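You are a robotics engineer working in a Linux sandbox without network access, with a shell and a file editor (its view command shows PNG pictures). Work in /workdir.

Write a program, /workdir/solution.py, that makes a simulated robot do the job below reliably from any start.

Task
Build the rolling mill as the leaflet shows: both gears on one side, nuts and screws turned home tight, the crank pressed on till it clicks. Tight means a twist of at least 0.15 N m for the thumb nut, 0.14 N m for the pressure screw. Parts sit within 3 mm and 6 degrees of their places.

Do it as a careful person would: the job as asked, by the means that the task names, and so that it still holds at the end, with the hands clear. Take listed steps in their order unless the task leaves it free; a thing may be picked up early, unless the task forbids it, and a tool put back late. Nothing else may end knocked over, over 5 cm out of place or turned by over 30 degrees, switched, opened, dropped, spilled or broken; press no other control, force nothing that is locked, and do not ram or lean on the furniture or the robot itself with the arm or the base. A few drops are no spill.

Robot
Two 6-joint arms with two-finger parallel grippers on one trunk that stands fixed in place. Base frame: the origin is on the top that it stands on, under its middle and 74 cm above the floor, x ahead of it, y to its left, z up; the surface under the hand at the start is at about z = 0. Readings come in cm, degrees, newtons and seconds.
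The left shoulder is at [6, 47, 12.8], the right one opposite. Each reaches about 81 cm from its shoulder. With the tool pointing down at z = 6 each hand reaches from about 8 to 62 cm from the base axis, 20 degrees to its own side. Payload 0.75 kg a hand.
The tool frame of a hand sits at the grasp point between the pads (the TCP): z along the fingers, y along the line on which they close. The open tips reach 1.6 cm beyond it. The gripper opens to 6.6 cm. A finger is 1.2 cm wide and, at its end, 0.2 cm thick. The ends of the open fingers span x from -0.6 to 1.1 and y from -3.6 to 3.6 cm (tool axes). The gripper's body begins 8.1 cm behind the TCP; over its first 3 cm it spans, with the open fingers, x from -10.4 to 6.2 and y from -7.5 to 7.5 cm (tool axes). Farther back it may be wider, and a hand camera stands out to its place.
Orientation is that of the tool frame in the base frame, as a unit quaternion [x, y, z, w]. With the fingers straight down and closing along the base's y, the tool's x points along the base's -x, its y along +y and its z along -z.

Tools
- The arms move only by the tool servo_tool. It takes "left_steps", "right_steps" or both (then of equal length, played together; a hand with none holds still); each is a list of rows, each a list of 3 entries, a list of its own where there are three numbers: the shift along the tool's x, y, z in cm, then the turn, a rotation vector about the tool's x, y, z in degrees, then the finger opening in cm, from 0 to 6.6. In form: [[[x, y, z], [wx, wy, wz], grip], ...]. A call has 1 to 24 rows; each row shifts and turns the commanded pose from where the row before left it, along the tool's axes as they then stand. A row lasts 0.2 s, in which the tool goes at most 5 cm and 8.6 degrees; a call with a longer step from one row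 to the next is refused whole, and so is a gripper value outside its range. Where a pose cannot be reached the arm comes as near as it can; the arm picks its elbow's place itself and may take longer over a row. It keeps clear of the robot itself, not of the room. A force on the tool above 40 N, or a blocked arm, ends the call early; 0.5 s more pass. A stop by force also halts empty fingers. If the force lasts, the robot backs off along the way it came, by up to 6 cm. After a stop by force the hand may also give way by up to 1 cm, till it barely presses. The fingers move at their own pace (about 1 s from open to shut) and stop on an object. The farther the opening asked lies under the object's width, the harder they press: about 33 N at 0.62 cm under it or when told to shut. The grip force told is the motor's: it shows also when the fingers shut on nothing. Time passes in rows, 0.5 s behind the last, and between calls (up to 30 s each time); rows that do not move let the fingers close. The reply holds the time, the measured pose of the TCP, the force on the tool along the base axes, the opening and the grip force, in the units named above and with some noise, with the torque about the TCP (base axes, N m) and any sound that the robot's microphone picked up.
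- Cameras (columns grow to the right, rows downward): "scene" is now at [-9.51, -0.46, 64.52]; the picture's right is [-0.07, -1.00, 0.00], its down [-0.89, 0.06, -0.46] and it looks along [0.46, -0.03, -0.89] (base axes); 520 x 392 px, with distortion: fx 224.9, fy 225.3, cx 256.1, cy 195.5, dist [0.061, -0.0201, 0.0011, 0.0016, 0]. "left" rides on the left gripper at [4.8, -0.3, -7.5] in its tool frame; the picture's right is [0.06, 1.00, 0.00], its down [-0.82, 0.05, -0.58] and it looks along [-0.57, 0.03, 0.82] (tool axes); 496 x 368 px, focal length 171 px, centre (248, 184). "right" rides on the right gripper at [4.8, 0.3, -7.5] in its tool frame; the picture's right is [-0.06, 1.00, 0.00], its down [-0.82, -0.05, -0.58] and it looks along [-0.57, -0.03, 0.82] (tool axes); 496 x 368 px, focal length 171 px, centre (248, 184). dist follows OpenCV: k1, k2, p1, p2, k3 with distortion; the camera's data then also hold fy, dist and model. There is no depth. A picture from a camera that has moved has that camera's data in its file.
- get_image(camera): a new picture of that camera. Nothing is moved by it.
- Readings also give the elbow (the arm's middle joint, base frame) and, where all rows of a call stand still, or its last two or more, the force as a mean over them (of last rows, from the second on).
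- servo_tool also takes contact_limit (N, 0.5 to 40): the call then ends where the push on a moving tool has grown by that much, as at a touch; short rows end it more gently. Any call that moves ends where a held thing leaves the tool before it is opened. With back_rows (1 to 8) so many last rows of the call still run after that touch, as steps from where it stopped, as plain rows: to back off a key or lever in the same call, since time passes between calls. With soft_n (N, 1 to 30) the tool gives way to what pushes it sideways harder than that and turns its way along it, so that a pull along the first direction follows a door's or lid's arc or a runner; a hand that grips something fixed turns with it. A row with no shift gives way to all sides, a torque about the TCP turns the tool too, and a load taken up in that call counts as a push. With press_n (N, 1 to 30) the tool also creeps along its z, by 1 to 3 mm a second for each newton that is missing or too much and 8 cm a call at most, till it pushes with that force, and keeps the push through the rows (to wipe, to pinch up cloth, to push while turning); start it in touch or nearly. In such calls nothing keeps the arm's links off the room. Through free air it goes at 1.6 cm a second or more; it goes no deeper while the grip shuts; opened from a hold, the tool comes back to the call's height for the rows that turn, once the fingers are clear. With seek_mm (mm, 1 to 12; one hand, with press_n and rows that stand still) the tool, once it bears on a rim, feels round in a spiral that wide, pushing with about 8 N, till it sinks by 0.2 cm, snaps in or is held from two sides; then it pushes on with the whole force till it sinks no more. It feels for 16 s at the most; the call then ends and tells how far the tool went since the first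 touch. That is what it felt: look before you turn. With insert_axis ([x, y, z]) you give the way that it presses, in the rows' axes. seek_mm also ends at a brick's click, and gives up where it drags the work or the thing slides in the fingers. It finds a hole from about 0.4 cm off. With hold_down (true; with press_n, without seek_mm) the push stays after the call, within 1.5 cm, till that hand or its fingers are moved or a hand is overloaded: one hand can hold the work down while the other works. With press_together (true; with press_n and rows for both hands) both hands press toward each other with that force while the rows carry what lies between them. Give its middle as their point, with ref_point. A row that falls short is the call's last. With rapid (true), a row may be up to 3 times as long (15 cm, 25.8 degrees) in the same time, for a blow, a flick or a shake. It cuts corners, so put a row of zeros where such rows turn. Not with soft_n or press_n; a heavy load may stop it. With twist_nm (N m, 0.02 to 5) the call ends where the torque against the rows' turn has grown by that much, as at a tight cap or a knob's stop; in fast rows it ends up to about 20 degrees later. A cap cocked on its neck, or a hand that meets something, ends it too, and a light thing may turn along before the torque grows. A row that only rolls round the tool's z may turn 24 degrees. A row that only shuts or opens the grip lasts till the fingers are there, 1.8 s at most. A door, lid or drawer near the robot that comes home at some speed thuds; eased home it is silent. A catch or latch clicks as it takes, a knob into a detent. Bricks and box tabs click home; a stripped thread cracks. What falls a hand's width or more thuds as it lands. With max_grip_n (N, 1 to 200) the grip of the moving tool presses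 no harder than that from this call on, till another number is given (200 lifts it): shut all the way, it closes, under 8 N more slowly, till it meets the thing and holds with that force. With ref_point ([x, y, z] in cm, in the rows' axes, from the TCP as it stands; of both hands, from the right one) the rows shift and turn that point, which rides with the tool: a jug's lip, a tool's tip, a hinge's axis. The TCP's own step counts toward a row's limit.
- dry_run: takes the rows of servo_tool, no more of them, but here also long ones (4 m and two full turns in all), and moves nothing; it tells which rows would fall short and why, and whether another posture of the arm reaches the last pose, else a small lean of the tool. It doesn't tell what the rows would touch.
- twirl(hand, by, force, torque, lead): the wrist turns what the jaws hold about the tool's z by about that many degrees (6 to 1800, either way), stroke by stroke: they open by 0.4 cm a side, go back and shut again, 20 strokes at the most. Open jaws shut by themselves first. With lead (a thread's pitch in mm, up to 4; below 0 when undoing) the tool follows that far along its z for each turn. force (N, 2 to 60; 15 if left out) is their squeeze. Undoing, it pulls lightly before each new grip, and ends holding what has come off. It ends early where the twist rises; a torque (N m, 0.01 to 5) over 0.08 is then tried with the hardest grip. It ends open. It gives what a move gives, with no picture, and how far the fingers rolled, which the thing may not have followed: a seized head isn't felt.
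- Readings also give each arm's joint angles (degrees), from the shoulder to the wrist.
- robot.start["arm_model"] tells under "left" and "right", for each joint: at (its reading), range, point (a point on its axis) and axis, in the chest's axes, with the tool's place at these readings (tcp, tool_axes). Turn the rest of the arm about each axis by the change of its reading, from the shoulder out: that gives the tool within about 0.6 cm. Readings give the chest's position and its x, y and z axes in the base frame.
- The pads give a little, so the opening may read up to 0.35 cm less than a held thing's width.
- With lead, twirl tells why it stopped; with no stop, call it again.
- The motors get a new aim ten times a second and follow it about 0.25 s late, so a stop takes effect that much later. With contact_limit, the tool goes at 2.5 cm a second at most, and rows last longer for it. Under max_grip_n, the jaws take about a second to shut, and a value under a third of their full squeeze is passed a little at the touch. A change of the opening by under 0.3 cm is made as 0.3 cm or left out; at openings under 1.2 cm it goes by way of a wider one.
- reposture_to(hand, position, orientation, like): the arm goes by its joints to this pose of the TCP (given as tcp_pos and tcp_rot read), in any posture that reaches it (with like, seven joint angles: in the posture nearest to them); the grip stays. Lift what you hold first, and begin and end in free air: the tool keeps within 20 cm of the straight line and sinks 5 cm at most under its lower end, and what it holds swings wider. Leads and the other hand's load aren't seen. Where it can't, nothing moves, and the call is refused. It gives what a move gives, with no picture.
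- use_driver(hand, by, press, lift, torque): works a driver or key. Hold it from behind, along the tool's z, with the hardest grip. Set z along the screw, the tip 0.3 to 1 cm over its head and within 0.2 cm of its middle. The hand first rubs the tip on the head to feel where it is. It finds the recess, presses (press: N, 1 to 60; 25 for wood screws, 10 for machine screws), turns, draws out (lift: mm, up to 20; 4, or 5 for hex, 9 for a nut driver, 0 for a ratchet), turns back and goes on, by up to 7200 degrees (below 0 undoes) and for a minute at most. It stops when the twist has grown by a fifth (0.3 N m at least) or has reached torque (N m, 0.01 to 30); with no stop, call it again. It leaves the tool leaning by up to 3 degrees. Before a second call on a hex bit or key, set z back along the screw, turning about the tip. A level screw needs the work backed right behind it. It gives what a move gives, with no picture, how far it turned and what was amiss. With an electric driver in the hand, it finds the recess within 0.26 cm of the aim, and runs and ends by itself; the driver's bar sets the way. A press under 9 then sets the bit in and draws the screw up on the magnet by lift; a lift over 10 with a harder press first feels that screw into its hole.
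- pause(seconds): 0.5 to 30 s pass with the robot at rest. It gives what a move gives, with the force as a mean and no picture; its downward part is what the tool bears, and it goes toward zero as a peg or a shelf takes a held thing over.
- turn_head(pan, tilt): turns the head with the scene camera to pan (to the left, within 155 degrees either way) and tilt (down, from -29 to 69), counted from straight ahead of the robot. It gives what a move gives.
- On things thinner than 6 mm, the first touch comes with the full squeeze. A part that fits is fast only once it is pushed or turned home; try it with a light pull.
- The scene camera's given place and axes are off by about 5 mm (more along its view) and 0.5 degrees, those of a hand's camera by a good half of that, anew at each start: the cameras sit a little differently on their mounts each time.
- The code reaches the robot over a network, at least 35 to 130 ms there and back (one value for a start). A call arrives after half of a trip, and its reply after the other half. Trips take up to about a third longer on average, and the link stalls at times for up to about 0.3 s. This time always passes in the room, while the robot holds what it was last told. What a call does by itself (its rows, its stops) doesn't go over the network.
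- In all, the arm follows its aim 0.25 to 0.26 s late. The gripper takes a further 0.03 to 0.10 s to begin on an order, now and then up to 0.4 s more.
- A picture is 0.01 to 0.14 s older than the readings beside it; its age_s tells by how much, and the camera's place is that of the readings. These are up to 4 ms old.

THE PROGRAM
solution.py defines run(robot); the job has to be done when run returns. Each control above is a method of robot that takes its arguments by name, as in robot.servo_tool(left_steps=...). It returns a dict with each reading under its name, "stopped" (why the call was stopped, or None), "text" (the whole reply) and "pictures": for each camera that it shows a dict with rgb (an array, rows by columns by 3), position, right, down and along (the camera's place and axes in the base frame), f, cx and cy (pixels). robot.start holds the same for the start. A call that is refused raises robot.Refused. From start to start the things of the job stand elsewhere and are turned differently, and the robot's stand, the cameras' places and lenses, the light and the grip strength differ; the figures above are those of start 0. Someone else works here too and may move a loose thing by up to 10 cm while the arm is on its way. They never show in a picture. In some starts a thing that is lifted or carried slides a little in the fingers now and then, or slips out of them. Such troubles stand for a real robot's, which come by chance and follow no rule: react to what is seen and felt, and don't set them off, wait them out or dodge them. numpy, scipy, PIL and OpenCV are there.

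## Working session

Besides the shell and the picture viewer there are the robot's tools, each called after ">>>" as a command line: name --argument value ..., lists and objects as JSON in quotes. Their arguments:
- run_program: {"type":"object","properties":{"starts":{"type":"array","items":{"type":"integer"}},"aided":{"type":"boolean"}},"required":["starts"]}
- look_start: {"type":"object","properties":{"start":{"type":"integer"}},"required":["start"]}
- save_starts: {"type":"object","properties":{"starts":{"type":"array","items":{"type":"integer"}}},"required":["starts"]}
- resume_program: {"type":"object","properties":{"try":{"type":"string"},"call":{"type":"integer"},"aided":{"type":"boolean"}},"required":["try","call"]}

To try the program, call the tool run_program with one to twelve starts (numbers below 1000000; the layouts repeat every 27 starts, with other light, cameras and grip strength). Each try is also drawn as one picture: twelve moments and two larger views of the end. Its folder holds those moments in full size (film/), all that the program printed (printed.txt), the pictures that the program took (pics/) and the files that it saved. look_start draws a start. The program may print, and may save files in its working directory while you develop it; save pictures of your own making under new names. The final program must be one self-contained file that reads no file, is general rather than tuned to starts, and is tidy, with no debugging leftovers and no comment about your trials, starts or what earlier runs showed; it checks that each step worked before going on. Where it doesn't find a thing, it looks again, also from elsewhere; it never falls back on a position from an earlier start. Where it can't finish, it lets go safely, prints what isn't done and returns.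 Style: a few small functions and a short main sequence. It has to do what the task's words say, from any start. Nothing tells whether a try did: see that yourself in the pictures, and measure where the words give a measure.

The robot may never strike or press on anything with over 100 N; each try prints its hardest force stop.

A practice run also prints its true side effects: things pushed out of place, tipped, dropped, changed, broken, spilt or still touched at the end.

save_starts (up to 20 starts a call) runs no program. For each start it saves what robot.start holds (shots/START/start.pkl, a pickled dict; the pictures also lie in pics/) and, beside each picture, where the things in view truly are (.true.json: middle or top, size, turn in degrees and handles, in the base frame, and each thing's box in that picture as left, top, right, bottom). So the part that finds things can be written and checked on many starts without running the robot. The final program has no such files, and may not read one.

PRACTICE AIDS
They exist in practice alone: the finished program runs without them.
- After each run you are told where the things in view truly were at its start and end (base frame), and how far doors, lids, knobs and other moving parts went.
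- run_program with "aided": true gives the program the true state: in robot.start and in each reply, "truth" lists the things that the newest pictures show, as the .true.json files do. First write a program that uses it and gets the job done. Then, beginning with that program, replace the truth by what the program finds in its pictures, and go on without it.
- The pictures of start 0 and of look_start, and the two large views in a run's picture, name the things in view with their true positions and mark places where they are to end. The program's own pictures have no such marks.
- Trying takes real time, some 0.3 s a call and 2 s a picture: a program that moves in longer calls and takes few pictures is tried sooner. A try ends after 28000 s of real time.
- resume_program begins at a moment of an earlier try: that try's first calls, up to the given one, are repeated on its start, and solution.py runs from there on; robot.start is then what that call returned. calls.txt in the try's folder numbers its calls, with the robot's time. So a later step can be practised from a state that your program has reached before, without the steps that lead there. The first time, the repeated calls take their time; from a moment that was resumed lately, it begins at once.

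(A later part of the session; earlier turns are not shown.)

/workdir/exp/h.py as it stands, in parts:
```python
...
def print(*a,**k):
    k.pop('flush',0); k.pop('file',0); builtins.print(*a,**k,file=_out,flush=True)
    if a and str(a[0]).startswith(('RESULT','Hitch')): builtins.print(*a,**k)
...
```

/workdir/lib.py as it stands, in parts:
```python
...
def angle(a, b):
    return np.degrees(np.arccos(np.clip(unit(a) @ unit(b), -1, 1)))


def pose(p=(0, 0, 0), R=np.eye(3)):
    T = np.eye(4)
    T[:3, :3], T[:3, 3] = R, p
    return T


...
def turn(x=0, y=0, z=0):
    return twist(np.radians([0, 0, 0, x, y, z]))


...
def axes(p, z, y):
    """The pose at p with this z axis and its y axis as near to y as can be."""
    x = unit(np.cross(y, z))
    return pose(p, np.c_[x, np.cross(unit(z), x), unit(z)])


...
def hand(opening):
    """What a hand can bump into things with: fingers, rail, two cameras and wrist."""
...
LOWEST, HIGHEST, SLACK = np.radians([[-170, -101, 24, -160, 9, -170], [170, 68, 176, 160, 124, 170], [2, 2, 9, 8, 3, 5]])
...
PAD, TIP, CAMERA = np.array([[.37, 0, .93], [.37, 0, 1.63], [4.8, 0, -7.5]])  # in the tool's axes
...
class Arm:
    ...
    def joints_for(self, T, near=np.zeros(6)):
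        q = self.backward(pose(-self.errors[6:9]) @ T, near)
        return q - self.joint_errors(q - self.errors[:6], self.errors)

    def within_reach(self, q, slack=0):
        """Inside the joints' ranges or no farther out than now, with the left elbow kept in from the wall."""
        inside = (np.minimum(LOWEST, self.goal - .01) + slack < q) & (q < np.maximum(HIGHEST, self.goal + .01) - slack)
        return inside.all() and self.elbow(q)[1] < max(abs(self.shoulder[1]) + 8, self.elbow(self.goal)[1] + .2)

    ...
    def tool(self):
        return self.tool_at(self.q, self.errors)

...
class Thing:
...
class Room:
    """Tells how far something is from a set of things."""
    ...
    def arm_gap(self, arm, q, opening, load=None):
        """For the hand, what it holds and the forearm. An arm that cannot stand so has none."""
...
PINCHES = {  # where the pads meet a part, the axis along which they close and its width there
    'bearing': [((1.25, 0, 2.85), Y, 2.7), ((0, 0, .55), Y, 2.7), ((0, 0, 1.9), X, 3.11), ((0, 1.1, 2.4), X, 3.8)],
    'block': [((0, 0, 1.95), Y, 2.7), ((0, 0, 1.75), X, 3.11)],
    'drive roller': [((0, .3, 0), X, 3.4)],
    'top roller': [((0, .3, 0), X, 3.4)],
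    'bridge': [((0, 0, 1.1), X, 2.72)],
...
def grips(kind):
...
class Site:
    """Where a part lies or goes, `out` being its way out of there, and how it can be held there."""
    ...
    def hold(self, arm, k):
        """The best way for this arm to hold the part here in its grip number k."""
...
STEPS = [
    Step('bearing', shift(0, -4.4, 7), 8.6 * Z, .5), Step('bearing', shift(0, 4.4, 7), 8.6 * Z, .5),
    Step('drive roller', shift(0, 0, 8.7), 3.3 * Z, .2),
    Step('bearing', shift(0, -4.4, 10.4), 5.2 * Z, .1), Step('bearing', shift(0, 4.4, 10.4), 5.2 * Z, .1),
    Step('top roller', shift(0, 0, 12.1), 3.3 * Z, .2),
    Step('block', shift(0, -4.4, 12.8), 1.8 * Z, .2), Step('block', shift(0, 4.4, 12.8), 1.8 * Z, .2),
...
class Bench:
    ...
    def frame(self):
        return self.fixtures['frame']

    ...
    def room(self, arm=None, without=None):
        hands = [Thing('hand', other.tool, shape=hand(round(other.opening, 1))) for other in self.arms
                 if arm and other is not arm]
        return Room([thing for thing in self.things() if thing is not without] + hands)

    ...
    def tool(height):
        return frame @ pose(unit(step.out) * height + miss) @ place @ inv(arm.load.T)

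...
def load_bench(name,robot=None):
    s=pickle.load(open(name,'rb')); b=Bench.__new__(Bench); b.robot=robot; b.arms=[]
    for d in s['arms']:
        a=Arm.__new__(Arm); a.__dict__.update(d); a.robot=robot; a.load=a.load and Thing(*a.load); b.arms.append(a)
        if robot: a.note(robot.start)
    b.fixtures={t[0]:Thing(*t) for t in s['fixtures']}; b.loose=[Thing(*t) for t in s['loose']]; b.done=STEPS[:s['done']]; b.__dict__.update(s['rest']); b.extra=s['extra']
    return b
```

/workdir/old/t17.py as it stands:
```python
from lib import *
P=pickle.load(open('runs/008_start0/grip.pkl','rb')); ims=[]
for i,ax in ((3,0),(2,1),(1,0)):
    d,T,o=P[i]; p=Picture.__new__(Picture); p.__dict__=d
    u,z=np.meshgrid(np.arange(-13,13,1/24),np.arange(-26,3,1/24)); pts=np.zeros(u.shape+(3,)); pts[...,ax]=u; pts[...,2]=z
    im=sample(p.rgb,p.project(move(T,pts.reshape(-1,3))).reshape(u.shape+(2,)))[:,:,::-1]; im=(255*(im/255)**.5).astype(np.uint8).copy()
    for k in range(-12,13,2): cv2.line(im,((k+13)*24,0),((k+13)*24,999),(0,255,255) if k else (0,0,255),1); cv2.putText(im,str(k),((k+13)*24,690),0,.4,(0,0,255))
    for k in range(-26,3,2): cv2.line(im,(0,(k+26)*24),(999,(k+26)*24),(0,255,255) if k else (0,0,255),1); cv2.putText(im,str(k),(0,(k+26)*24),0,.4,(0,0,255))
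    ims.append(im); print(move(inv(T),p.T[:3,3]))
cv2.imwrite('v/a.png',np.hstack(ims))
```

```bash
cd /workdir; for s in 1 2 7; do echo "--- $s"; awk '/checkpoint 13/{f=1} f' runs/036_start$s/log.txt | cut -c1-200 | head -60; done
```

```text
--- 1
== checkpoint 13 [1025 t2013 cpu328]
  examined [1033 t2034 cpu331] right crank [ 20.68 -29.71   2.15] up [ 0.  1. -0.] 0.69 3
  pick [1033 t2034 cpu333] right crank lean 0>45 cost 7.4 to [17.48 -4.43  8.65]
   load [1043 t2052 cpu333] moved [ 0.04  0.08 -0.12  0.15  0.14 -0.39] est [ 20.6  -29.82   6.14] tilt 90.3 TRUE [20.7, -29.9, 6.1] 90 1.0
   picked [1043 t2052 cpu333] 2.29 vs plan [ 0.04  0.09 -0.11  0.51  0.14 -0.39]
   load [1048 t2058 cpu334] moved [-0.   -0.01  0.   -0.31  0.01 -0.06] est [ 19.46 -10.41   6.51] tilt 89.8 TRUE [19.5, -10.5, 6.4] 90 0.0
   sight [1048 t2058 cpu335] top [-0.02  0.32  0.07  0.15  0.   -0.41]
   aimed [1053 t2068 cpu335] [ 0.02 -0.02  0.01]
     push [1054 t2069 cpu335] [ 0.   -1.35 -0.  ] [-0.06 -1.43 -0.03] [-4.1, -6.9, -0.6]
     push [1055 t2070 cpu335] [-0.  -0.7 -0. ] [-0.03 -0.71  0.02] [-5.1, -5.7, -0.3]
     push [1056 t2071 cpu335] [-0.  -0.2 -0. ] [ 0.   -0.25 -0.03] [-5.3, -6.4, 1.1]
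   let go [1056 t2071 cpu335] [  0.    -6.45   8.62  84.87  35.29 -35.21] [-5.3, -6.4, 1.1]
   seat [1069 t2088 cpu341] crank 3 h1.29 c0.59 ([16.5, -8.1, 4.8], 134.0, 104)
   JUDGE 1.34 True 
     press [1078 t2110 cpu341] left [-0.02  8.14  8.76] [-1.4, 2.6, 1.8]
     press [1079 t2111 cpu341] left [-0.05  8.11  8.59] [-0.8, 3.9, 0.1]
     press [1080 t2111 cpu341] left [-0.14  8.01  8.53] [-1.0, 4.3, -0.5]
     press [1081 t2112 cpu341] left [-0.01  7.83  8.59] [-0.9, 5.3, 0.1]
     press [1082 t2113 cpu341] left [0.03 7.83 8.5 ] [-2.7, 5.3, -0.5]
     press [1083 t2114 cpu341] left [0.06 7.79 8.5 ] [-1.6, 6.0, -0.4]
     press [1084 t2115 cpu341] left [0.05 7.74 8.52] [-1.7, 8.7, -0.7]
     press [1085 t2116 cpu341] right [ 0.01 -9.71  8.55] [-1.9, -7.8, -0.9]
     press [1086 t2117 cpu341] right [ 0.01 -9.5   8.67] [-1.5, -8.6, -0.7]
     press [1087 t2118 cpu341] right [ 0.05 -9.36  8.72] [-1.9, -7.8, -0.7]
     press [1088 t2118 cpu341] right [-0.13 -9.11  8.66] [-1.9, -5.3, -0.1]
     press [1089 t2119 cpu341] right [-0.05 -8.93  8.68] [-2.5, -8.2, -0.3]
     press [1090 t2120 cpu341] right [ 0.01 -8.92  8.45] [-2.1, -10.7, -1.1]
     press [1091 t2121 cpu341] right [ 0.04 -8.92  8.41] [-3.0, -10.9, -0.4]
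     press [1092 t2122 cpu341] right [ 0.03 -8.91  8.5 ] [-2.1, -13.0, -0.5]
     press [1093 t2123 cpu341] right [ 0.08 -8.9   8.46] [-3.4, -14.7, -1.4]
     press [1094 t2124 cpu341] right [ 0.15 -8.84  8.44] [-3.4, -16.7, -0.4]
     press [1095 t2125 cpu341] right [ 0.22 -8.82  8.43] [-2.5, -18.4, -1.7]
     press [1096 t2125 cpu341] left [0.13 7.82 8.37] [-1.8, 13.3, 0.3]
     press [1097 t2126 cpu341] left [0.15 7.82 8.37] [-1.5, 14.0, -0.4]
     press [1098 t2127 cpu341] left [0.17 7.82 8.37] [-1.7, 16.2, -0.4]
     press [1099 t2128 cpu341] left [0.18 7.83 8.44] [-1.6, 17.1, -1.7]
     press [1100 t2129 cpu341] left [0.21 7.83 8.42] [-2.5, 20.1, -1.0]
     press [1101 t2130 cpu341] left [0.25 7.84 8.42] [-2.0, 21.4, -0.2]
     press [1102 t2130 cpu341] left [0.24 7.82 8.39] [-1.1, 24.0, -1.3]
     press [1103 t2131 cpu341] left [0.14 7.74 8.4 ] [-1.9, 25.6, -1.5]
     press [1104 t2132 cpu341] right [ 0.36 -8.89  8.44] [-2.1, -20.6, -1.1]
     press [1105 t2133 cpu341] right [ 0.31 -8.95  8.35] [-1.4, -20.7, 0.3]
     press [1106 t2134 cpu341] right [ 0.26 -8.97  8.33] [-2.8, -24.5, -0.8]
     press [1107 t2135 cpu341] right [ 0.27 -8.96  8.37] [-2.5, -25.1, -1.6]
   ! [1108 t2136 cpu341] servo_tool None heard: snap
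     press [1108 t2136 cpu341] right [ 0.22 -8.87  8.44] [-2.8, -28.2, -1.3]
     press [1109 t2137 cpu341] right [ 0.08 -8.86  8.59] [2.2, -7.7, -0.9]
     press [1110 t2138 cpu341] left [-0.04  7.6   8.76] [2.1, 6.9, 0.0]
     press [1111 t2139 cpu341] right [-0.12 -9.39  8.89] [2.2, 5.6, 0.0]
     press [1112 t2140 cpu341] left [-0.07  8.32  8.96] [2.2, -3.9, -0.3]
     press [1113 t2142 cpu341] right [  0.01 -11.72   9.03] [1.8, 6.0, -2.2]
     press [1114 t2143 cpu341] left [-0.24 10.73  8.84] [1.7, -4.8, -0.2]
   TRUE [17.4, -8.0, 5.6] off 0.21 frame ([17.5, 2.0, 8.9], -90.0, 0)
== checkpoint 14 [1114 t2143 cpu341]
RESULT [1116 t2154 cpu341] be be dr be (h) be to bl bl br nu nu sc sc cr 332 MB
--- 2
== checkpoint 13 [1032 t1937 cpu317]
  examined [1040 t1958 cpu320] right crank [ 21.49 -29.34   2.02] up [ 0.  1. -0.] 0.7 3
  pick [1040 t1958 cpu322] right crank lean 0>45 cost 7.4 to [17.47 -4.49  8.65]
   load [1050 t1976 cpu323] moved [ 0.06  0.18 -0.14  0.79  0.18 -0.73] est [ 21.59 -29.27   6.11] tilt 91.2 TRUE [21.6, -29.2, 6.1] 90 0.0
   picked [1050 t1976 cpu323] 2.3 vs plan [ 0.06  0.12 -0.16  0.79  0.18 -0.73]
   load [1055 t1982 cpu323] moved [-0.02 -0.03  0.01 -0.51  0.13  0.04] est [ 19.51 -10.44   6.48] tilt 89.6 TRUE [19.7, -10.3, 6.5] 90 0.0
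   sight [1055 t1982 cpu324] top [-0.23 -0.08 -0.03 -0.11  0.12  0.14]
   aimed [1063 t1998 cpu324] [0.01 0.   0.06]
     push [1064 t1998 cpu324] [-0.   -1.35 -0.  ] [ 0.08 -1.25  0.04] [-4.9, -5.2, -0.3]
     push [1065 t2000 cpu324] [-0.  -0.7 -0. ] [ 0.03 -0.65 -0.06] [-4.8, -4.2, -0.9]
     push [1066 t2000 cpu324] [ 0.  -0.2 -0. ] [ 0.03 -0.16 -0.05] [-4.1, -6.0, -0.9]
   let go [1066 t2000 cpu324] [  0.03  -6.36   8.6   85.07  35.03 -35.4 ] [-4.1, -6.0, -0.9]
   seat [1079 t2018 cpu331] crank 3 h0.89 c0.65 ([16.8, -7.8, 4.9], 134.0, 104)
   JUDGE 1.02 True 
     press [1088 t2039 cpu331] left [-0.07  8.15  8.67] [-2.0, 2.9, -0.2]
     press [1089 t2040 cpu331] left [-0.04  8.1   8.59] [-2.7, 3.1, -0.8]
     press [1090 t2041 cpu331] left [-0.02  8.05  8.59] [-2.5, 3.3, -1.1]
     press [1091 t2042 cpu331] left [0.07 7.92 8.61] [-3.1, 4.3, -1.1]
     press [1092 t2042 cpu331] left [0.05 7.79 8.62] [-1.6, 4.2, -0.5]
     press [1093 t2043 cpu331] left [0.1  7.79 8.47] [-3.1, 7.6, -0.6]
     press [1094 t2044 cpu331] left [0.15 7.77 8.47] [-1.8, 9.1, -0.7]
     press [1095 t2045 cpu331] left [0.22 7.7  8.5 ] [-1.6, 8.3, -0.6]
     press [1096 t2046 cpu331] right [ 0.39 -9.71  8.55] [-1.6, -5.3, -0.2]
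     press [1097 t2046 cpu331] right [ 0.28 -9.65  8.59] [-0.3, -4.7, 0.6]
     press [1098 t2047 cpu331] right [ 0.1  -9.58  8.56] [-0.7, -5.7, -0.4]
     press [1099 t2048 cpu331] right [-0.11 -9.41  8.62] [-0.8, -6.9, -0.3]
     press [1100 t2049 cpu331] right [-0.12 -9.21  8.65] [-2.0, -3.9, 1.4]
     press [1101 t2050 cpu331] right [-0.07 -8.96  8.75] [-0.8, -4.8, -0.2]
     press [1102 t2050 cpu331] right [-0.08 -8.9   8.68] [-1.8, -6.3, 0.5]
     press [1103 t2051 cpu331] right [-0.05 -8.92  8.37] [-1.4, -8.8, 0.4]
     press [1104 t2052 cpu331] right [ 0.17 -8.9   8.42] [-2.2, -12.8, -1.0]
     press [1105 t2053 cpu331] right [ 0.21 -8.91  8.43] [-1.9, -12.9, -1.5]
     press [1106 t2054 cpu331] right [ 0.29 -8.91  8.45] [-1.9, -15.7, -0.2]
     press [1107 t2055 cpu331] right [ 0.33 -8.87  8.54] [-1.5, -16.6, -1.7]
     press [1108 t2055 cpu331] right [ 0.15 -8.82  8.44] [-1.1, -18.0, -0.1]
     press [1109 t2056 cpu331] right [ 0.18 -8.79  8.48] [-2.4, -18.8, -0.7]
     press [1110 t2057 cpu331] right [ 0.17 -8.72  8.44] [-2.6, -21.6, -1.6]
     press [1111 t2058 cpu331] right [ 0.13 -8.66  8.47] [-1.8, -20.7, -1.5]
     press [1112 t2059 cpu331] right [ 0.14 -8.64  8.49] [-2.0, -23.5, -1.9]
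     press [1113 t2059 cpu331] left [0.39 7.78 8.45] [-0.9, 13.1, 0.8]
     press [1114 t2060 cpu331] left [0.18 7.79 8.36] [-0.7, 14.5, -0.4]
     press [1115 t2061 cpu331] left [0.14 7.79 8.34] [-1.7, 16.5, -0.6]
     press [1116 t2062 cpu331] left [0.16 7.79 8.4 ] [-2.5, 20.9, -1.2]
   ! [1117 t2062 cpu331] servo_tool None heard: snap
     press [1117 t2062 cpu331] left [0.11 7.76 8.47] [-1.3, 20.8, -1.7]
     press [1118 t2064 cpu331] right [-0.02 -8.82  8.84] [2.0, -3.1, 0.2]
     press [1119 t2065 cpu331] left [-0.01  7.51  8.99] [2.1, 1.2, 0.6]
     press [1120 t2066 cpu331] right [ 0.11 -9.73  8.86] [2.6, 5.0, 0.0]
     press [1121 t2067 cpu331] left [0.09 8.36 8.87] [2.0, -3.9, 0.3]
     press [1122 t2068 cpu331] right [  0.06 -12.1    8.84] [0.6, 5.1, -2.0]
     press [1123 t2070 cpu331] left [ 0.13 10.83  8.82] [1.7, -4.7, -1.1]
   TRUE [17.5, -8.0, 5.6] off 0.18 frame ([17.5, 2.0, 8.9], -90.0, 0)
== checkpoint 14 [1123 t2070 cpu331]
RESULT [1125 t2080 cpu332] be be dr be be to bl (h) (h) bl br nu nu sc sc cr 325 MB
--- 7
== checkpoint 13 [968 t1790 cpu309]
  examined [976 t1811 cpu312] right crank [ 20.3  -30.78   2.04] up [ 0.  1. -0.] 0.66 3
  pick [976 t1811 cpu314] right crank lean 0>45 cost 7.4 to [17.5  -4.33  8.65]
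   load [986 t1828 cpu314] moved [ 0.07  0.05 -0.08 -0.39 -0.59 -0.33] est [ 20.15 -31.07   6.26] tilt 89.9 TRUE [20.2, -31.2, 6.1] 90 -8.0
   picked [986 t1828 cpu314] 2.3 vs plan [ 0.07  0.03  0.07 -0.46 -0.59 -0.33]
   load [990 t1833 cpu315] moved [-0.02 -0.01  0.01 -0.1   0.16 -0.11] est [ 19.68 -10.31   6.39] tilt 90.4 TRUE [19.7, -10.5, 6.2] 91 1.0
   sight [990 t1833 cpu316] top [-0.08  0.38  0.05  0.09  0.04 -0.24]
   aimed [996 t1844 cpu316] [-0.03  0.02 -0.04]
     push [997 t1845 cpu316] [ 0.   -1.35 -0.  ] [ 0.02 -1.35 -0.04] [-4.1, -5.1, -0.1]
     push [998 t1846 cpu316] [-0.  -0.7  0. ] [ 0.05 -0.65 -0.  ] [-3.8, -4.9, -1.1]
     push [999 t1847 cpu316] [-0.  -0.2 -0. ] [ 0.02 -0.21 -0.01] [-4.0, -6.9, -0.4]
   let go [999 t1847 cpu316] [  0.02  -6.41   8.64  85.08  35.11 -35.05] [-4.0, -6.9, -0.4]
   seat [1012 t1863 cpu323] crank 3 h1.49 c0.17 ([11.8, -7.7, 1.9], -22.0, 90)
   JUDGE 6.82 False 
   TROUBLE in assemble [1012 t1863 cpu323] the crank is not in its place
Hitch: the crank is not in its place
== checkpoint trouble [1012 t1863 cpu323]
overview [1016 t1873 cpu325] frame [17.5   2.17  0.04] 0.74 fittings board [ 14.04 -23.74  -7.39] 0.65 roller board [11.58 26.61  6.13] 0.55 leaflet [44.92  7.5   1.16] 0.38
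   seat [1024 t1886 cpu332] crank 3 h1.24 c0.12 ([11.8, -7.7, 1.9], -22.0, 90)
   JUDGE 6.82 False 
survey [1058 t1938 cpu336] cra[11.8 -7.6  1.9]0.37
   TROUBLE in fetch [1058 t1938 cpu344] no hand can get at a crank
   TROUBLE in assemble [1058 t1938 cpu344] no hand can get at a crank
Hitch: no hand can get at a crank
== checkpoint trouble [1058 t1938 cpu344]
overview [1061 t1955 cpu345] frame [17.5   2.17  0.04] 0.74 fittings board [ 14.04 -23.74  -7.39] 0.65 roller board [11.58 26.61  6.13] 0.55 leaflet [44.92  7.5   1.16] 0.38
   seat [1069 t1967 cpu351] crank 3 h0.69 c0.09 ([11.8, -7.7, 1.9], -22.0, 90)
   JUDGE 6.82 False 
   TROUBLE in fetch [1069 t1967 cpu360] no hand can get at a crank
   TROUBLE in assemble [1069 t1967 cpu360] no hand can get at a crank
Hitch: no hand can get at a crank
== checkpoint trouble [1069 t1967 cpu360]
overview [1073 t1984 cpu361] frame [17.5   2.17  0.04] 0.74 fittings board [ 14.04 -23.74  -7.39] 0.65 roller board [11.58 26.61  6.13] 0.55 leaflet [44.92  7.5   1.16] 0.38
   seat [1081 t1997 cpu367] crank 3 h0.86 c0.12 ([11.8, -7.7, 1.9], -22.0, 90)
   JUDGE 6.82 False 
   TROUBLE in fetch [1081 t1997 cpu374] no hand can get at a crank
   TROUBLE in assemble [1081 t1997 cpu374] no hand can get at a crank
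Hitch: no hand can get at a crank
== checkpoint trouble [1081 t1997 cpu374]
RESULT [1081 t1997 cpu374] be (h) be dr be (h) be to bl bl br nu nu sc sc (h) (h) (h) (h) 329 MB
```

```bash
cd /workdir; for s in 11; do echo "--- $s"; awk '/checkpoint 13/{f=1} f' runs/036_start$s/log.txt | cut -c1-170 | awk '!/press \[/ || (NR%3==0)' | head -70; done; echo; awk '/checkpoint 13/{f=1} f' runs/036_start6/log.txt | cut -c1-170 | awk '!/press \[/ || (NR%4==0)' | head -70; ls exp
```

```text
--- 11
== checkpoint 13 [1043 t1927 cpu305]
  examined [1051 t1948 cpu309] right crank [ 21.15 -30.57   1.95] up [ 0.  1. -0.] 0.71 3
  pick [1051 t1948 cpu311] right crank lean 20>48 cost 8.6 to [17.49 -4.31  8.65]
   load [1061 t1966 cpu311] moved [-0.02  0.08  0.06  0.32  0.29 -0.47] est [ 21.25 -30.51   5.99] tilt 90.5 TRUE [21.1, -30.6, 6.0] 90 -3.0
   picked [1061 t1966 cpu311] 2.3 vs plan [-0.02  0.06 -0.02  0.25  0.29 -0.47]
   load [1066 t1972 cpu312] moved [ 0.01  0.01  0.   -0.21 -0.1  -0.06] est [ 19.78 -10.06   6.37] tilt 90.0 TRUE [19.8, -10.1, 6.3] 90 0.0
   sight [1066 t1972 cpu313] top [-0.13  0.2  -0.04 -0.02  0.1   0.01]
   aimed [1069 t1979 cpu313] [0.01 0.15 0.03]
     push [1070 t1980 cpu313] [ 0.   -1.35  0.  ] [ 0.1  -1.37  0.03] [-3.2, -6.7, 0.4]
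     push [1071 t1980 cpu313] [ 0.  -0.7  0. ] [ 0.04 -0.69  0.04] [-2.7, -4.3, 1.6]
     push [1072 t1981 cpu313] [ 0.  -0.2  0. ] [ 0.03 -0.23  0.05] [-3.9, -5.7, 0.7]
   let go [1072 t1981 cpu313] [  0.03  -6.43   8.7   84.93  35.44 -35.38] [-3.9, -5.7, 0.7]
   seat [1084 t1996 cpu320] crank 3 h1.09 c0.74 ([18.6, -7.9, 4.8], 158.0, 105)
   JUDGE 1.39 True 
     press [1093 t2018 cpu320] left [0.01 7.93 8.76] [1.7, -3.7, -0.9]
     press [1096 t2021 cpu320] left [-0.06  7.92  8.61] [-2.3, 6.1, 0.8]
     press [1099 t2023 cpu320] left [-0.06  7.85  8.3 ] [-1.1, 12.3, -1.4]
     press [1102 t2026 cpu320] left [0.12 7.78 8.31] [-3.1, 19.7, -1.2]
     press [1105 t2028 cpu320] right [ 0.04 -9.63  8.85] [-2.7, -10.2, 5.9]
     press [1108 t2030 cpu320] left [0.3  7.79 8.46] [-1.4, 20.7, -0.8]
     press [1111 t2032 cpu320] left [0.19 7.79 8.26] [-1.8, 25.7, -1.7]
     press [1114 t2035 cpu320] left [0.17 7.78 8.34] [-2.6, 34.9, -2.1]
   ! [1116 t2037 cpu320] servo_tool stopped in row 1 (right hand): the force on the tool passed its limit at 40 N (the readings are from after the stop); the commanded po
     press [1116 t2037 cpu320] right [ 0.16 -9.42  9.  ] [-1.0, 0.1, 1.6]
     press [1119 t2040 cpu320] right [ 0.12 -9.5   8.86] [1.5, 4.7, -1.8]
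     press [1122 t2044 cpu320] left [ 1.03 13.05  7.45] [2.5, -3.6, -1.5]
   TROUBLE in assemble [1122 t2044 cpu320] the crank does not click
Hitch: the crank does not click
== checkpoint trouble [1122 t2044 cpu320]
overview [1125 t2054 cpu322] frame [17.45  2.19  0.37] 0.76 fittings board [ 14.34 -23.8   -3.82] 0.63 roller board [10.35 23.14  0.12] 0.55 leaflet [ 47.3    9.79 -14.63
   seat [1133 t2067 cpu328] crank 3 h0.94 c0.75 ([18.7, -7.8, 4.8], 177.0, 106)
   JUDGE 1.47 True 
     press [1144 t2090 cpu328] left [0.02 7.89 8.6 ] [-1.0, 3.3, 1.0]
     press [1147 t2092 cpu328] left [-0.15  7.73  8.41] [-3.0, 9.6, -0.7]
     press [1150 t2095 cpu328] right [-0.12 -9.4   8.63] [-4.8, -16.8, 7.0]
     press [1153 t2097 cpu328] left [0.08 7.81 8.39] [-1.8, 15.6, -1.6]
     press [1156 t2100 cpu328] left [0.2  7.82 8.35] [-3.2, 24.7, -2.4]
     press [1159 t2102 cpu328] left [0.2  7.8  8.43] [-2.7, 27.7, -1.3]
     press [1162 t2104 cpu328] right [-0.13 -9.39  8.62] [-5.7, -22.4, 10.7]
     press [1165 t2106 cpu328] right [-0.13 -9.39  8.61] [-8.8, -33.5, 14.9]
   ! [1166 t2108 cpu328] servo_tool stopped in row 1 (right hand): the force on the tool passed its limit at 40 N (the readings are from after the stop); the commanded po
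     press [1167 t2108 cpu328] right [-0.26 -9.08  8.65] [-7.6, -20.6, 8.6]
     press [1170 t2112 cpu328] left [ 1.07 10.52  7.54] [2.9, -4.9, -0.4]
   TROUBLE in assemble [1172 t2114 cpu328] the crank does not click
Hitch: the crank does not click
== checkpoint trouble [1172 t2114 cpu328]
overview [1175 t2125 cpu330] frame [17.45  2.19  0.37] 0.76 fittings board [ 14.34 -23.8   -3.82] 0.63 roller board [10.35 23.14  0.12] 0.55 leaflet [ 47.3    9.79 -14.63
   seat [1183 t2137 cpu336] crank 3 h0.96 c0.74 ([18.8, -7.8, 4.8], 176.0, 106)
   JUDGE 1.55 True 
     press [1192 t2158 cpu336] left [0.1  8.07 8.71] [0.4, 0.2, -1.0]
     press [1195 t2161 cpu336] left [-0.07  7.95  8.41] [-1.7, 7.2, 0.6]
     press [1198 t2163 cpu336] right [-0.22 -9.6   8.64] [-2.2, -4.2, -0.8]
     press [1201 t2165 cpu336] right [-0.17 -9.45  8.6 ] [-4.3, -13.7, 7.8]
     press [1204 t2168 cpu336] left [0.33 7.85 8.41] [-1.7, 12.2, -0.7]
     press [1207 t2170 cpu337] left [-0.05  7.88  8.36] [-2.4, 16.0, -2.4]
     press [1210 t2172 cpu337] left [0.   7.89 8.34] [-3.5, 26.8, -1.4]
     press [1213 t2175 cpu337] left [0.1  7.88 8.41] [-3.5, 29.5, -1.6]
     press [1216 t2177 cpu337] left [0.39 7.85 8.4 ] [-2.2, 36.8, -1.9]
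   ! [1218 t2179 cpu337] servo_tool stopped in row 1 (left hand): the force on the tool passed its limit at 40 N (the readings are from after the stop); the commanded pos
     press [1218 t2179 cpu337] left [0.67 7.83 8.48] [-0.2, 0.5, 0.2]
     press [1221 t2182 cpu337] right [ -0.64 -10.33   8.79] [1.2, 5.0, -1.8]
     press [1224 t2186 cpu337] left [ 0.26 10.35  9.74] [2.0, -5.9, -0.8]
   TROUBLE in assemble [1224 t2186 cpu337] the crank does not click
Hitch: the crank does not click
== checkpoint trouble [1224 t2186 cpu337]
overview [1227 t2196 cpu338] frame [17.45  2.19  0.37] 0.76 fittings board [ 14.34 -23.8   -3.82] 0.63 roller board [10.35 23.14  0.12] 0.55 leaflet [ 47.3    9.79 -14.63
   seat [1235 t2209 cpu344] crank 3 h1.25 c0.76 ([18.8, -8.0, 4.8], 174.0, 106)
   JUDGE 1.56 True 
     press [1246 t2232 cpu345] left [-0.12  7.77  8.61] [-0.4, 3.0, 1.3]
     press [1249 t2234 cpu345] right [-0.15 -9.5   8.63] [-3.0, -8.6, 4.5]

== checkpoint 13 [1205 t2147 cpu350]
  examined [1213 t2168 cpu353] right crank [ 21.41 -29.06   2.12] up [-0.  1. -0.] 0.71 3
  pick [1213 t2168 cpu355] right crank lean 20>48 cost 8.6 to [17.47 -4.45  8.65]
   load [1222 t2180 cpu355] moved [-0.05  0.17  0.06 -0.5   0.17 -1.61] est [ 21.25 -29.15   6.2 ] tilt 89.0 TRUE [21.3, -29.1, 6.2] 90 7.0
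   picked [1222 t2180 cpu355] 2.29 vs plan [-0.05  0.16  0.02 -0.66  0.17 -1.61]
   load [1227 t2185 cpu356] moved [ 0.02  0.04  0.02 -0.51  0.03 -0.36] est [ 19.6  -10.38   6.43] tilt 89.7 TRUE [19.6, -10.3, 6.3] 90 0.0
   sight [1227 t2185 cpu357] top [-0.06  0.14 -0.    0.18 -0.07 -0.38]
   aimed [1228 t2188 cpu357] [-0.    0.   -0.02]
     push [1229 t2189 cpu357] [ 0.   -1.35  0.  ] [ 0.12 -1.45  0.02] [-2.7, -6.1, 1.2]
     push [1230 t2190 cpu357] [-0.  -0.7  0. ] [ 0.18 -0.73  0.06] [-2.9, -4.6, 1.0]
     push [1231 t2191 cpu357] [-0.  -0.2  0. ] [ 0.16 -0.34  0.06] [-3.3, -6.7, 0.9]
   let go [1231 t2191 cpu357] [  0.16  -6.54   8.71  84.88  35.16 -35.02] [-3.3, -6.7, 0.9]
   seat [1245 t2212 cpu364] crank 3 h1.02 c0.67 ([17.8, -8.0, 4.8], 157.0, 106)
   JUDGE 0.92 True 
     press [1255 t2234 cpu364] left [0.01 8.   8.71] [-2.8, 4.2, 0.4]
     press [1259 t2237 cpu364] left [0.15 7.78 8.51] [-1.0, 10.3, -1.5]
     press [1263 t2240 cpu364] right [-0.43 -9.29  8.68] [-7.0, -9.5, 3.3]
     press [1267 t2243 cpu364] right [ 0.02 -8.67  8.45] [-2.1, -3.1, -0.4]
     press [1271 t2247 cpu364] right [ 0.92 -8.21  8.75] [-0.1, -3.4, 0.7]
     press [1275 t2250 cpu364] right [ 0.94 -7.8   8.64] [1.6, -4.9, -0.3]
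     press [1279 t2253 cpu364] right [ 1.   -7.48  8.65] [3.4, -10.7, 2.9]
     press [1283 t2256 cpu364] right [ 1.04 -7.1   8.64] [4.3, -14.5, 3.4]
     press [1287 t2259 cpu364] right [ 1.16 -6.81  8.59] [6.1, -18.8, 5.0]
     press [1291 t2262 cpu364] right [ 1.27 -6.5   8.58] [7.2, -21.2, 3.5]
     press [1295 t2265 cpu364] right [ 1.44 -6.32  8.31] [8.1, -25.5, 3.4]
     press [1299 t2268 cpu364] right [ 1.41 -6.31  8.36] [8.5, -33.4, 2.6]
     press [1303 t2272 cpu364] left [0.11 7.64 8.53] [2.9, -1.9, -1.1]
     press [1307 t2278 cpu364] left [-0.01 10.54  9.09] [0.6, -4.4, -1.4]
   TROUBLE in assemble [1307 t2278 cpu364] the crank does not click
Hitch: the crank does not click
== checkpoint trouble [1307 t2278 cpu364]
overview [1310 t2288 cpu366] frame [17.46  2.05  0.07] 0.71 fittings board [ 13.79 -23.46   6.51] 0.60 roller board [12.69 26.22  3.26] 0.55 leaflet [ 45.07  10.08 -10.34
   seat [1318 t2301 cpu372] crank 3 h1.26 c0.29 ([23.1, -8.5, 1.2], -177.0, 90)
   JUDGE 7.18 True WRONG
     press [1328 t2322 cpu372] left [0.06 7.91 8.69] [-1.7, 4.2, -0.2]
     press [1332 t2325 cpu372] right [-0.05 -9.53  8.55] [-1.9, -4.8, 0.8]
     press [1336 t2328 cpu372] right [ 0.01 -8.91  8.66] [-1.7, -4.2, 0.4]
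     press [1340 t2331 cpu372] right [ 0.12 -8.48  8.48] [-1.4, -9.0, -1.0]
     press [1344 t2334 cpu372] right [ 0.17 -8.42  8.47] [-1.8, -15.3, -1.9]
     press [1348 t2338 cpu372] left [0.41 7.88 8.42] [-1.7, 14.1, 0.0]
     press [1352 t2341 cpu372] left [-0.19  7.88  8.25] [-1.0, 19.3, -1.3]
     press [1356 t2344 cpu372] left [0.2  7.8  8.42] [-3.2, 28.1, -1.7]
     press [1360 t2347 cpu372] right [ 0.23 -8.48  8.33] [-1.9, -27.5, -0.4]
     press [1364 t2350 cpu372] right [ 0.21 -8.46  8.43] [-2.6, -34.2, -1.4]
     press [1368 t2354 cpu372] left [0.16 7.65 8.82] [2.8, 9.0, -0.1]
     press [1372 t2359 cpu372] left [-0.04 10.49  9.1 ] [1.2, -5.3, -1.7]
   TROUBLE in assemble [1372 t2359 cpu372] the crank does not click
Hitch: the crank does not click
== checkpoint trouble [1372 t2359 cpu372]
overview [1375 t2370 cpu374] frame [17.46  2.05  0.07] 0.71 fittings board [ 13.79 -23.46   6.51] 0.60 roller board [12.69 26.22  3.26] 0.55 leaflet [ 45.07  10.08 -10.34
   seat [1383 t2382 cpu380] crank 3 h1.51 c0.26 ([23.1, -8.5, 1.2], -177.0, 90)
   JUDGE 7.18 False 
survey [1414 t2432 cpu384] cra[23.  -8.5  1.2]0.41
  examined [1425 t2454 cpu388] right crank [23.06 -8.51  1.29] up [ 0. -1.  0.] 0.64 3
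  pick [1425 t2454 cpu389] right crank lean 10>46 cost 8.4 to [17.47 -4.45  8.65]
   load [1438 t2476 cpu390] moved [-0.01 -0.07 -0.02 -0.65  0.39  0.3 ] est [22.86 -8.73  5.11] tilt 89.8 TRUE [22.8, -8.6, 5.0] 89 -177.0
   picked [1438 t2476 cpu390] 2.31 vs plan [-0.01 -0.11 -0.02 -0.38  0.39  0.3 ]
   load [1447 t2496 cpu392] moved [-0.    0.01 -0.    0.3   0.05  0.11] est [ 15.22 -10.3    6.43] tilt 89.3 TRUE [15.2, -10.1, 6.4] 89 -179.0
   sight [1447 t2496 cpu393] top [-0.03 -0.18 -0.02 -0.02  0.04 -0.23]
   aimed [1453 t2508 cpu394] [0.02 0.01 0.03]
     push [1454 t2508 cpu394] [-0.   -1.35  0.  ] [ 0.1 -1.4 -0. ] [0.9, -5.5, -0.3]
     push [1455 t2510 cpu394] [-0.  -0.7  0. ] [ 0.1  -0.76  0.03] [1.8, -4.6, -0.6]
     push [1456 t2510 cpu394] [-0.  -0.2  0. ] [ 0.11 -0.27 -0.07] [1.5, -5.4, 0.3]
   let go [1456 t2510 cpu394] [   0.11   -6.47    8.58   41.84  100.93 -100.98] [1.5, -5.4, 0.3]
   seat [1468 t2531 cpu399] crank 3 h1.05 c0.64 ([18.1, -8.2, 5.0], 56.0, 101)
   JUDGE 0.96 True 
     press [1480 t2554 cpu400] left [0.09 7.91 8.53] [-2.0, 9.0, -0.2]
     press [1484 t2557 cpu400] left [0.04 7.63 8.54] [-1.7, 12.7, 0.1]
     press [1488 t2561 cpu400] right [-0.05 -9.23  8.55] [-1.1, -7.6, 0.7]
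     press [1492 t2564 cpu400] right [ 0.18 -9.2   8.39] [-2.1, -15.1, -1.0]
common.py
dry.py
e10.py
e11.py
e12.py
e13.py
e14.py
e15.py
e16.py
e17.py
e4.py
e5.py
e6.py
e7.py
e8.py
e9.py
full.py
h.py
tw.py
```

```bash
cd /workdir; cat t25.py | head -40; cat > t30.py <<'E'
from t25 import *
import lib
b=load_bench('runs/036_start7/c968.pkl'); R=b.arms[1]; st=STEPS[13]
for r in (1.9,2.3,2.8):
    lib.PINCHES['crank']=[((r,0,1.485),Z,.71)]; grips.cache_clear()
    G=grips('crank'); src=Site('crank',b.loose[0].T,3*Z,b.room(without=b.loose[0]),(1.4,.7))
    print('r',r,len(G))
    for k,g in enumerate(G):
        h=src.hold(R,k)
        if h.cost>50: continue
        L=[]
        for a in range(0,360,10):
            T=b.frame.T@st.place@turn(z=a); tool=T@g.G; q=R.joints_for(tool)
            if not R.within_reach(q,SLACK): continue
            gap=b.room().arm_gap(R,q,1.4)
            if gap>0: L.append(f'{a}:l{angle(tool[:3,2],-Z):.0f}g{gap:.2f}')
        print('  z',g.G[:3,2].round(2),'x',g.G[:3,0].round(2),'src %.1f'%h.cost,*L)
E
export OMP_NUM_THREADS=1 OPENBLAS_NUM_THREADS=1; python3 t30.py
```

```text
# offline planning test
from t17 import *
import lib
def bench_for(n):
    d=load(n,tags=(),full=False); b=Bench.__new__(Bench); b.arms=[d['L'],d['R']]; b.done=[]
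    for a in b.arms: a.load=None; a.q=a.goal=a.joints_for(down(27,a.sign*32,24,-a.sign*40)); a.opening=a.grip=6.6
    b.fixtures={k:Thing(k,pose()) for k in('table','robot')}; b.fixtures['frame']=Thing('frame',F0); b.fixtures['leaflet']=Thing('leaflet',leaf(n,d))
    for k,T,m,t in GT[n]:
        if 'board' in k: b.fixtures[k]=Thing(k,T)
    b.loose=[Thing(k,T,s) for k,T,s in pickle.load(open(f'v/found{n}.pkl','rb')) if 'roller' not in k]+[Thing(k,T) for k,T,m,t in GT[n] if 'roller' in k]
    return b
def lean(T): return angle(T[:3,2],-Z)
def jump(b,a,T):
    w=plan_way(a,b.room(a),T,a.grip,a.load); a.q=a.goal=a.joints_for(T); return len(w)
if __name__=='__main__':
  for n in eval(sys.argv[1]):
    b=bench_for(n); o=[]; t0=time.time()
    for st in STEPS:
        parts=[t for t in b.loose if t.kind==st.kind]; s=st.kind[:2]; t1=time.time()
        try:
            for i in range(4):
                part,c,direct=choose(b,st,parts); b.loose.remove(part); a=c.arm
                s+=f' {a.side[0].upper()}{lean(c.start.T@c.grip.G):.0f}>{lean(c.end.T@c.grip.G):.0f}:{c.cost:.1f}'
                if direct: break
                parts=[Thing(st.kind,c.end.T)]; b.loose+=parts; s+=f'@{c.end.T[0,3]:.0f},{c.end.T[1,3]:.0f}'
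        except Trouble as e: s+=' FAIL'
        b.done.append(st); o.append(s+(f' [{time.time()-t1:.0f}s]' if time.time()-t1>5 else ''))
    print(n,' | '.join(o),flush=True)
r 1.9 6
  z [-0.34 -0.94  0.  ] x [-0.94  0.34  0.  ] src 0.7
  z [-0.17 -0.98  0.  ] x [-0.98  0.17  0.  ] src 0.5
  z [-0. -1.  0.] x [-1.  0.  0.] src 0.4
r 2.3 26
  z [-0.64 -0.77  0.  ] x [ 0.77 -0.64  0.  ] src 2.2
  z [-0.64 -0.77  0.  ] x [-0.77  0.64  0.  ] src 1.6
  z [-0.5  -0.87  0.  ] x [ 0.87 -0.5   0.  ] src 1.3
  z [-0.5  -0.87  0.  ] x [-0.87  0.5   0.  ] src 1.0
  z [-0.34 -0.94  0.  ] x [ 0.94 -0.34  0.  ] src 0.7
  z [-0.34 -0.94  0.  ] x [-0.94  0.34  0.  ] src 0.6
  z [-0.17 -0.98  0.  ] x [ 0.98 -0.17  0.  ] src 0.3
  z [-0.17 -0.98  0.  ] x [-0.98  0.17  0.  ] src 0.4
  z [-0. -1.  0.] x [ 1. -0.  0.] src 0.2
  z [-0. -1.  0.] x [-1.  0.  0.] src 0.4
  z [ 0.17 -0.98  0.  ] x [0.98 0.17 0.  ] src 0.3
  z [ 0.17 -0.98  0.  ] x [-0.98 -0.17  0.  ] src 0.5
  z [ 0.34 -0.94  0.  ] x [-0.94 -0.34  0.  ] src 0.8
r 2.8 28
  z [-0.64 -0.77  0.  ] x [ 0.77 -0.64  0.  ] src 2.4 70:l60g0.17 80:l50g0.03
  z [-0.5  -0.87  0.  ] x [ 0.87 -0.5   0.  ] src 1.4 60:l60g0.11
  z [-0.5  -0.87  0.  ] x [-0.87  0.5   0.  ] src 0.9 70:l50g0.15
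  z [-0.34 -0.94  0.  ] x [ 0.94 -0.34  0.  ] src 0.8
  z [-0.34 -0.94  0.  ] x [-0.94  0.34  0.  ] src 0.5 60:l50g0.01
  z [-0.17 -0.98  0.  ] x [ 0.98 -0.17  0.  ] src 0.4
  z [-0.17 -0.98  0.  ] x [-0.98  0.17  0.  ] src 0.3
  z [-0. -1.  0.] x [ 1. -0.  0.] src 0.3
  z [-0. -1.  0.] x [-1.  0.  0.] src 0.2
  z [ 0.17 -0.98  0.  ] x [0.98 0.17 0.  ] src 0.4
  z [ 0.17 -0.98  0.  ] x [-0.98 -0.17  0.  ] src 0.4
  z [ 0.34 -0.94  0.  ] x [0.94 0.34 0.  ] src 0.6
  z [ 0.34 -0.94  0.  ] x [-0.94 -0.34  0.  ] src 0.7
  z [ 0.5  -0.87  0.  ] x [-0.87 -0.5   0.  ] src 1.2
```

```bash
cd /workdir; cat > t30.py <<'E'
from t25 import *
import lib
b=load_bench('runs/036_start7/c968.pkl'); R=b.arms[1]; st=STEPS[13]
things=b.things()
for r in (2.0,2.4):
  for a in (60,70,80,90,100,110,120):
    for l in (0,10,20,30,40):
      for flip in (0,180):
        G=axes((r,0,1.485),-Y,Z)@turn(y=l*np.sign(axes((0,0,0),-Y,Z)[0,0])*-1)@turn(z=flip)@pose(-PAD)
        T=b.frame.T@st.place@turn(z=a); tool=T@G; q=R.joints_for(tool)
        gs=[(Room([t]).gap(hand(1.0),tool),t.kind) for t in things]
        g=min(gs)
        if g[0]>-.05 : print(r,'a',a,'l',l,flip,'z',tool[:3,2].round(2),'x',tool[:3,0].round(2),'q',np.degrees(q).round(),R.within_reach(q,SLACK),'%.2f'%g[0],g[1],'own %.2f'%Room([Thing('crank',pose())]).gap(hand(1.0),G))
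E
export OMP_NUM_THREADS=1 OPENBLAS_NUM_THREADS=1; python3 t30.py | head -70
```

```text
2.0 a 70 l 40 0 z [-0.87 -0.   -0.5 ] x [ 0.5   0.   -0.87] q [  52.   42.   73.   47.  106. -134.] True 0.03 frame own -0.06
2.0 a 80 l 40 180 z [-0.77 -0.   -0.64] x [-0.64 -0.    0.77] q [ 53.  38.  75.  41. 100.  47.] True -0.02 frame own -0.03
2.4 a 60 l 20 180 z [-0.77 -0.   -0.64] x [-0.64 -0.    0.77] q [ 53.  38.  75.  41. 100.  46.] True 0.02 frame own 0.14
2.4 a 60 l 30 0 z [-0.87 -0.   -0.5 ] x [ 0.5   0.   -0.87] q [  52.   42.   73.   47.  106. -134.] True 0.11 frame own 0.14
2.4 a 70 l 30 180 z [-0.77 -0.   -0.64] x [-0.64 -0.    0.77] q [ 53.  38.  75.  41. 100.  47.] True 0.09 frame own 0.14
2.4 a 70 l 40 0 z [-0.87 -0.   -0.5 ] x [ 0.5   0.   -0.87] q [  51.   42.   72.   47.  107. -134.] True 0.19 frame own 0.14
2.4 a 80 l 40 0 z [-0.77 -0.   -0.64] x [ 0.64  0.   -0.77] q [  53.   37.   75.   41.  101. -132.] True 0.00 frame own 0.14
2.4 a 80 l 40 180 z [-0.77 -0.   -0.64] x [-0.64 -0.    0.77] q [ 53.  38.  74.  41. 101.  47.] True 0.16 frame own 0.00
```

```bash
cd /workdir; cat > t30.py <<'E'
from t25 import *
import lib
b=load_bench('runs/036_start7/c968.pkl'); R=b.arms[1]; st=STEPS[13]
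room=b.room(); src=b.room(without=b.loose[0]); own=Room([Thing('crank',pose())])
for r in (2.0,2.2,2.4,2.6):
  for l in (25,30,35,40,45,50):
    for flip in (0,180):
      G=axes((r,0,1.485),-Y,Z)@turn(y=l*np.sign(axes((0,0,0),-Y,Z)[0,0])*-1)@turn(z=flip)@pose(-PAD)
      L=[]
      for a in range(50,110,5):
        T=b.frame.T@st.place@turn(z=a); tool=T@G; q=R.joints_for(tool)
        g=room.arm_gap(R,q,.7)
        if g>.1 and angle(tool[:3,2],-Z)<71: L.append('a%d l%.0f %.2f'%(a,angle(tool[:3,2],-Z),g))
      if L: print(r,l,flip,'own %.2f %.2f'%(own.gap(hand(1.0),G),own.gap(hand(2.1),G)),'src %.2f'%src.arm_gap(R,R.joints_for(b.loose[0].T@G),2.1),*L,sep=' | ')
E
export OMP_NUM_THREADS=1 OPENBLAS_NUM_THREADS=1; python3 t30.py | head -70; cat sub.py
```

```text
2.0 | 30 | 0 | own -0.01 -0.01 | src 0.41 | a55 l65 0.11
2.0 | 30 | 180 | own 0.03 0.03 | src 0.39 | a65 l55 0.12
2.0 | 35 | 0 | own -0.04 -0.04 | src 0.40 | a60 l65 0.16
2.0 | 35 | 180 | own -0.00 -0.00 | src 0.38 | a70 l55 0.11
2.0 | 40 | 0 | own -0.06 -0.06 | src 0.40 | a65 l65 0.18 | a70 l60 0.10
2.0 | 40 | 180 | own -0.03 -0.03 | src 0.37 | a75 l55 0.17
2.0 | 45 | 0 | own -0.08 -0.08 | src 0.40 | a70 l65 0.18 | a75 l60 0.16
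2.0 | 45 | 180 | own -0.09 -0.09 | src 0.14 | a80 l55 0.15
2.0 | 50 | 0 | own -0.08 -0.08 | src 0.41 | a75 l65 0.21 | a80 l60 0.14
2.0 | 50 | 180 | own -0.40 -0.40 | src -1.16 | a85 l55 0.18
2.2 | 25 | 0 | own 0.14 0.22 | src 0.43 | a50 l65 0.13
2.2 | 25 | 180 | own 0.14 0.26 | src 0.41 | a60 l55 0.16
2.2 | 30 | 0 | own 0.14 0.19 | src 0.41 | a55 l65 0.18 | a60 l60 0.13
2.2 | 30 | 180 | own 0.14 0.23 | src 0.39 | a65 l55 0.16 | a70 l50 0.11
2.2 | 35 | 0 | own 0.14 0.16 | src 0.40 | a60 l65 0.18 | a65 l60 0.15
2.2 | 35 | 180 | own 0.14 0.20 | src 0.38 | a70 l55 0.18 | a75 l50 0.10
2.2 | 40 | 0 | own 0.13 0.13 | src 0.40 | a65 l65 0.27 | a70 l60 0.18
2.2 | 40 | 180 | own 0.11 0.11 | src 0.37 | a75 l55 0.19 | a80 l50 0.17
2.2 | 45 | 0 | own 0.11 0.11 | src 0.40 | a70 l65 0.28 | a75 l60 0.18 | a80 l55 0.14
2.2 | 45 | 180 | own -0.19 -0.19 | src 0.14 | a80 l55 0.23 | a85 l50 0.15
2.2 | 50 | 0 | own 0.05 0.05 | src 0.41 | a75 l65 0.33 | a80 l60 0.20 | a85 l55 0.13
2.2 | 50 | 180 | own -0.45 -0.45 | src -1.16 | a85 l55 0.25 | a90 l50 0.16
2.4 | 25 | 0 | own 0.14 0.42 | src 0.43 | a50 l65 0.18 | a55 l60 0.16
2.4 | 25 | 180 | own 0.14 0.45 | src 0.41 | a60 l55 0.15 | a65 l50 0.16
2.4 | 30 | 0 | own 0.14 0.38 | src 0.41 | a55 l65 0.24 | a60 l60 0.18 | a65 l55 0.14
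2.4 | 30 | 180 | own 0.14 0.40 | src 0.39 | a65 l55 0.16 | a70 l50 0.16 | a75 l45 0.10
2.4 | 35 | 0 | own 0.14 0.34 | src 0.40 | a60 l65 0.28 | a65 l60 0.21 | a70 l55 0.14
2.4 | 35 | 180 | own 0.14 0.25 | src 0.38 | a70 l55 0.18 | a75 l50 0.18
2.4 | 40 | 0 | own 0.14 0.31 | src 0.40 | a65 l65 0.28 | a70 l60 0.27 | a75 l55 0.18
2.4 | 40 | 180 | own 0.00 0.00 | src 0.37 | a75 l55 0.22 | a80 l50 0.19 | a85 l45 0.16
2.4 | 45 | 0 | own 0.14 0.22 | src 0.40 | a70 l65 0.30 | a75 l60 0.31 | a80 l55 0.18
2.4 | 45 | 180 | own -0.28 -0.28 | src 0.14 | a80 l55 0.28 | a85 l50 0.22 | a90 l45 0.13
2.4 | 50 | 0 | own -0.05 -0.05 | src 0.41 | a75 l65 0.34 | a80 l60 0.33 | a85 l55 0.18 | a90 l50 0.11
2.4 | 50 | 180 | own -0.54 -0.54 | src -1.16 | a85 l55 0.33 | a90 l50 0.23 | a95 l45 0.11
2.6 | 25 | 0 | own 0.14 0.62 | src 0.43 | a50 l65 0.13 | a55 l60 0.18 | a60 l55 0.16
2.6 | 25 | 180 | own 0.14 0.55 | src 0.41 | a65 l50 0.19 | a70 l45 0.15
2.6 | 30 | 0 | own 0.14 0.57 | src 0.41 | a60 l60 0.28 | a65 l55 0.18 | a70 l50 0.12
2.6 | 30 | 180 | own 0.14 0.34 | src 0.39 | a70 l50 0.27 | a75 l45 0.18
2.6 | 35 | 0 | own 0.14 0.52 | src 0.40 | a65 l60 0.31 | a70 l55 0.22 | a75 l50 0.12
2.6 | 35 | 180 | own 0.13 0.13 | src 0.38 | a75 l50 0.27 | a80 l45 0.18
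2.6 | 40 | 0 | own 0.14 0.32 | src 0.40 | a70 l60 0.36 | a75 l55 0.26 | a80 l50 0.18
2.6 | 40 | 180 | own -0.10 -0.10 | src 0.37 | a80 l50 0.34 | a85 l45 0.18
2.6 | 45 | 0 | own 0.11 0.11 | src 0.40 | a70 l65 0.11 | a75 l60 0.36 | a80 l55 0.31 | a85 l50 0.18
2.6 | 45 | 180 | own -0.37 -0.37 | src 0.14 | a85 l50 0.34 | a90 l45 0.19 | a95 l40 0.12
2.6 | 50 | 0 | own -0.15 -0.15 | src 0.41 | a75 l65 0.15 | a80 l60 0.36 | a85 l55 0.32 | a90 l50 0.17
2.6 | 50 | 180 | own -0.62 -0.62 | src -1.16 | a85 l55 0.17 | a90 l50 0.32 | a95 l45 0.18
def sub(f,a,b):
    f='/workdir/'+f; s=open(f).read(); assert s.count(a)==1,(f,a,s.count(a)); open(f,'w').write(s.replace(a,b))
```

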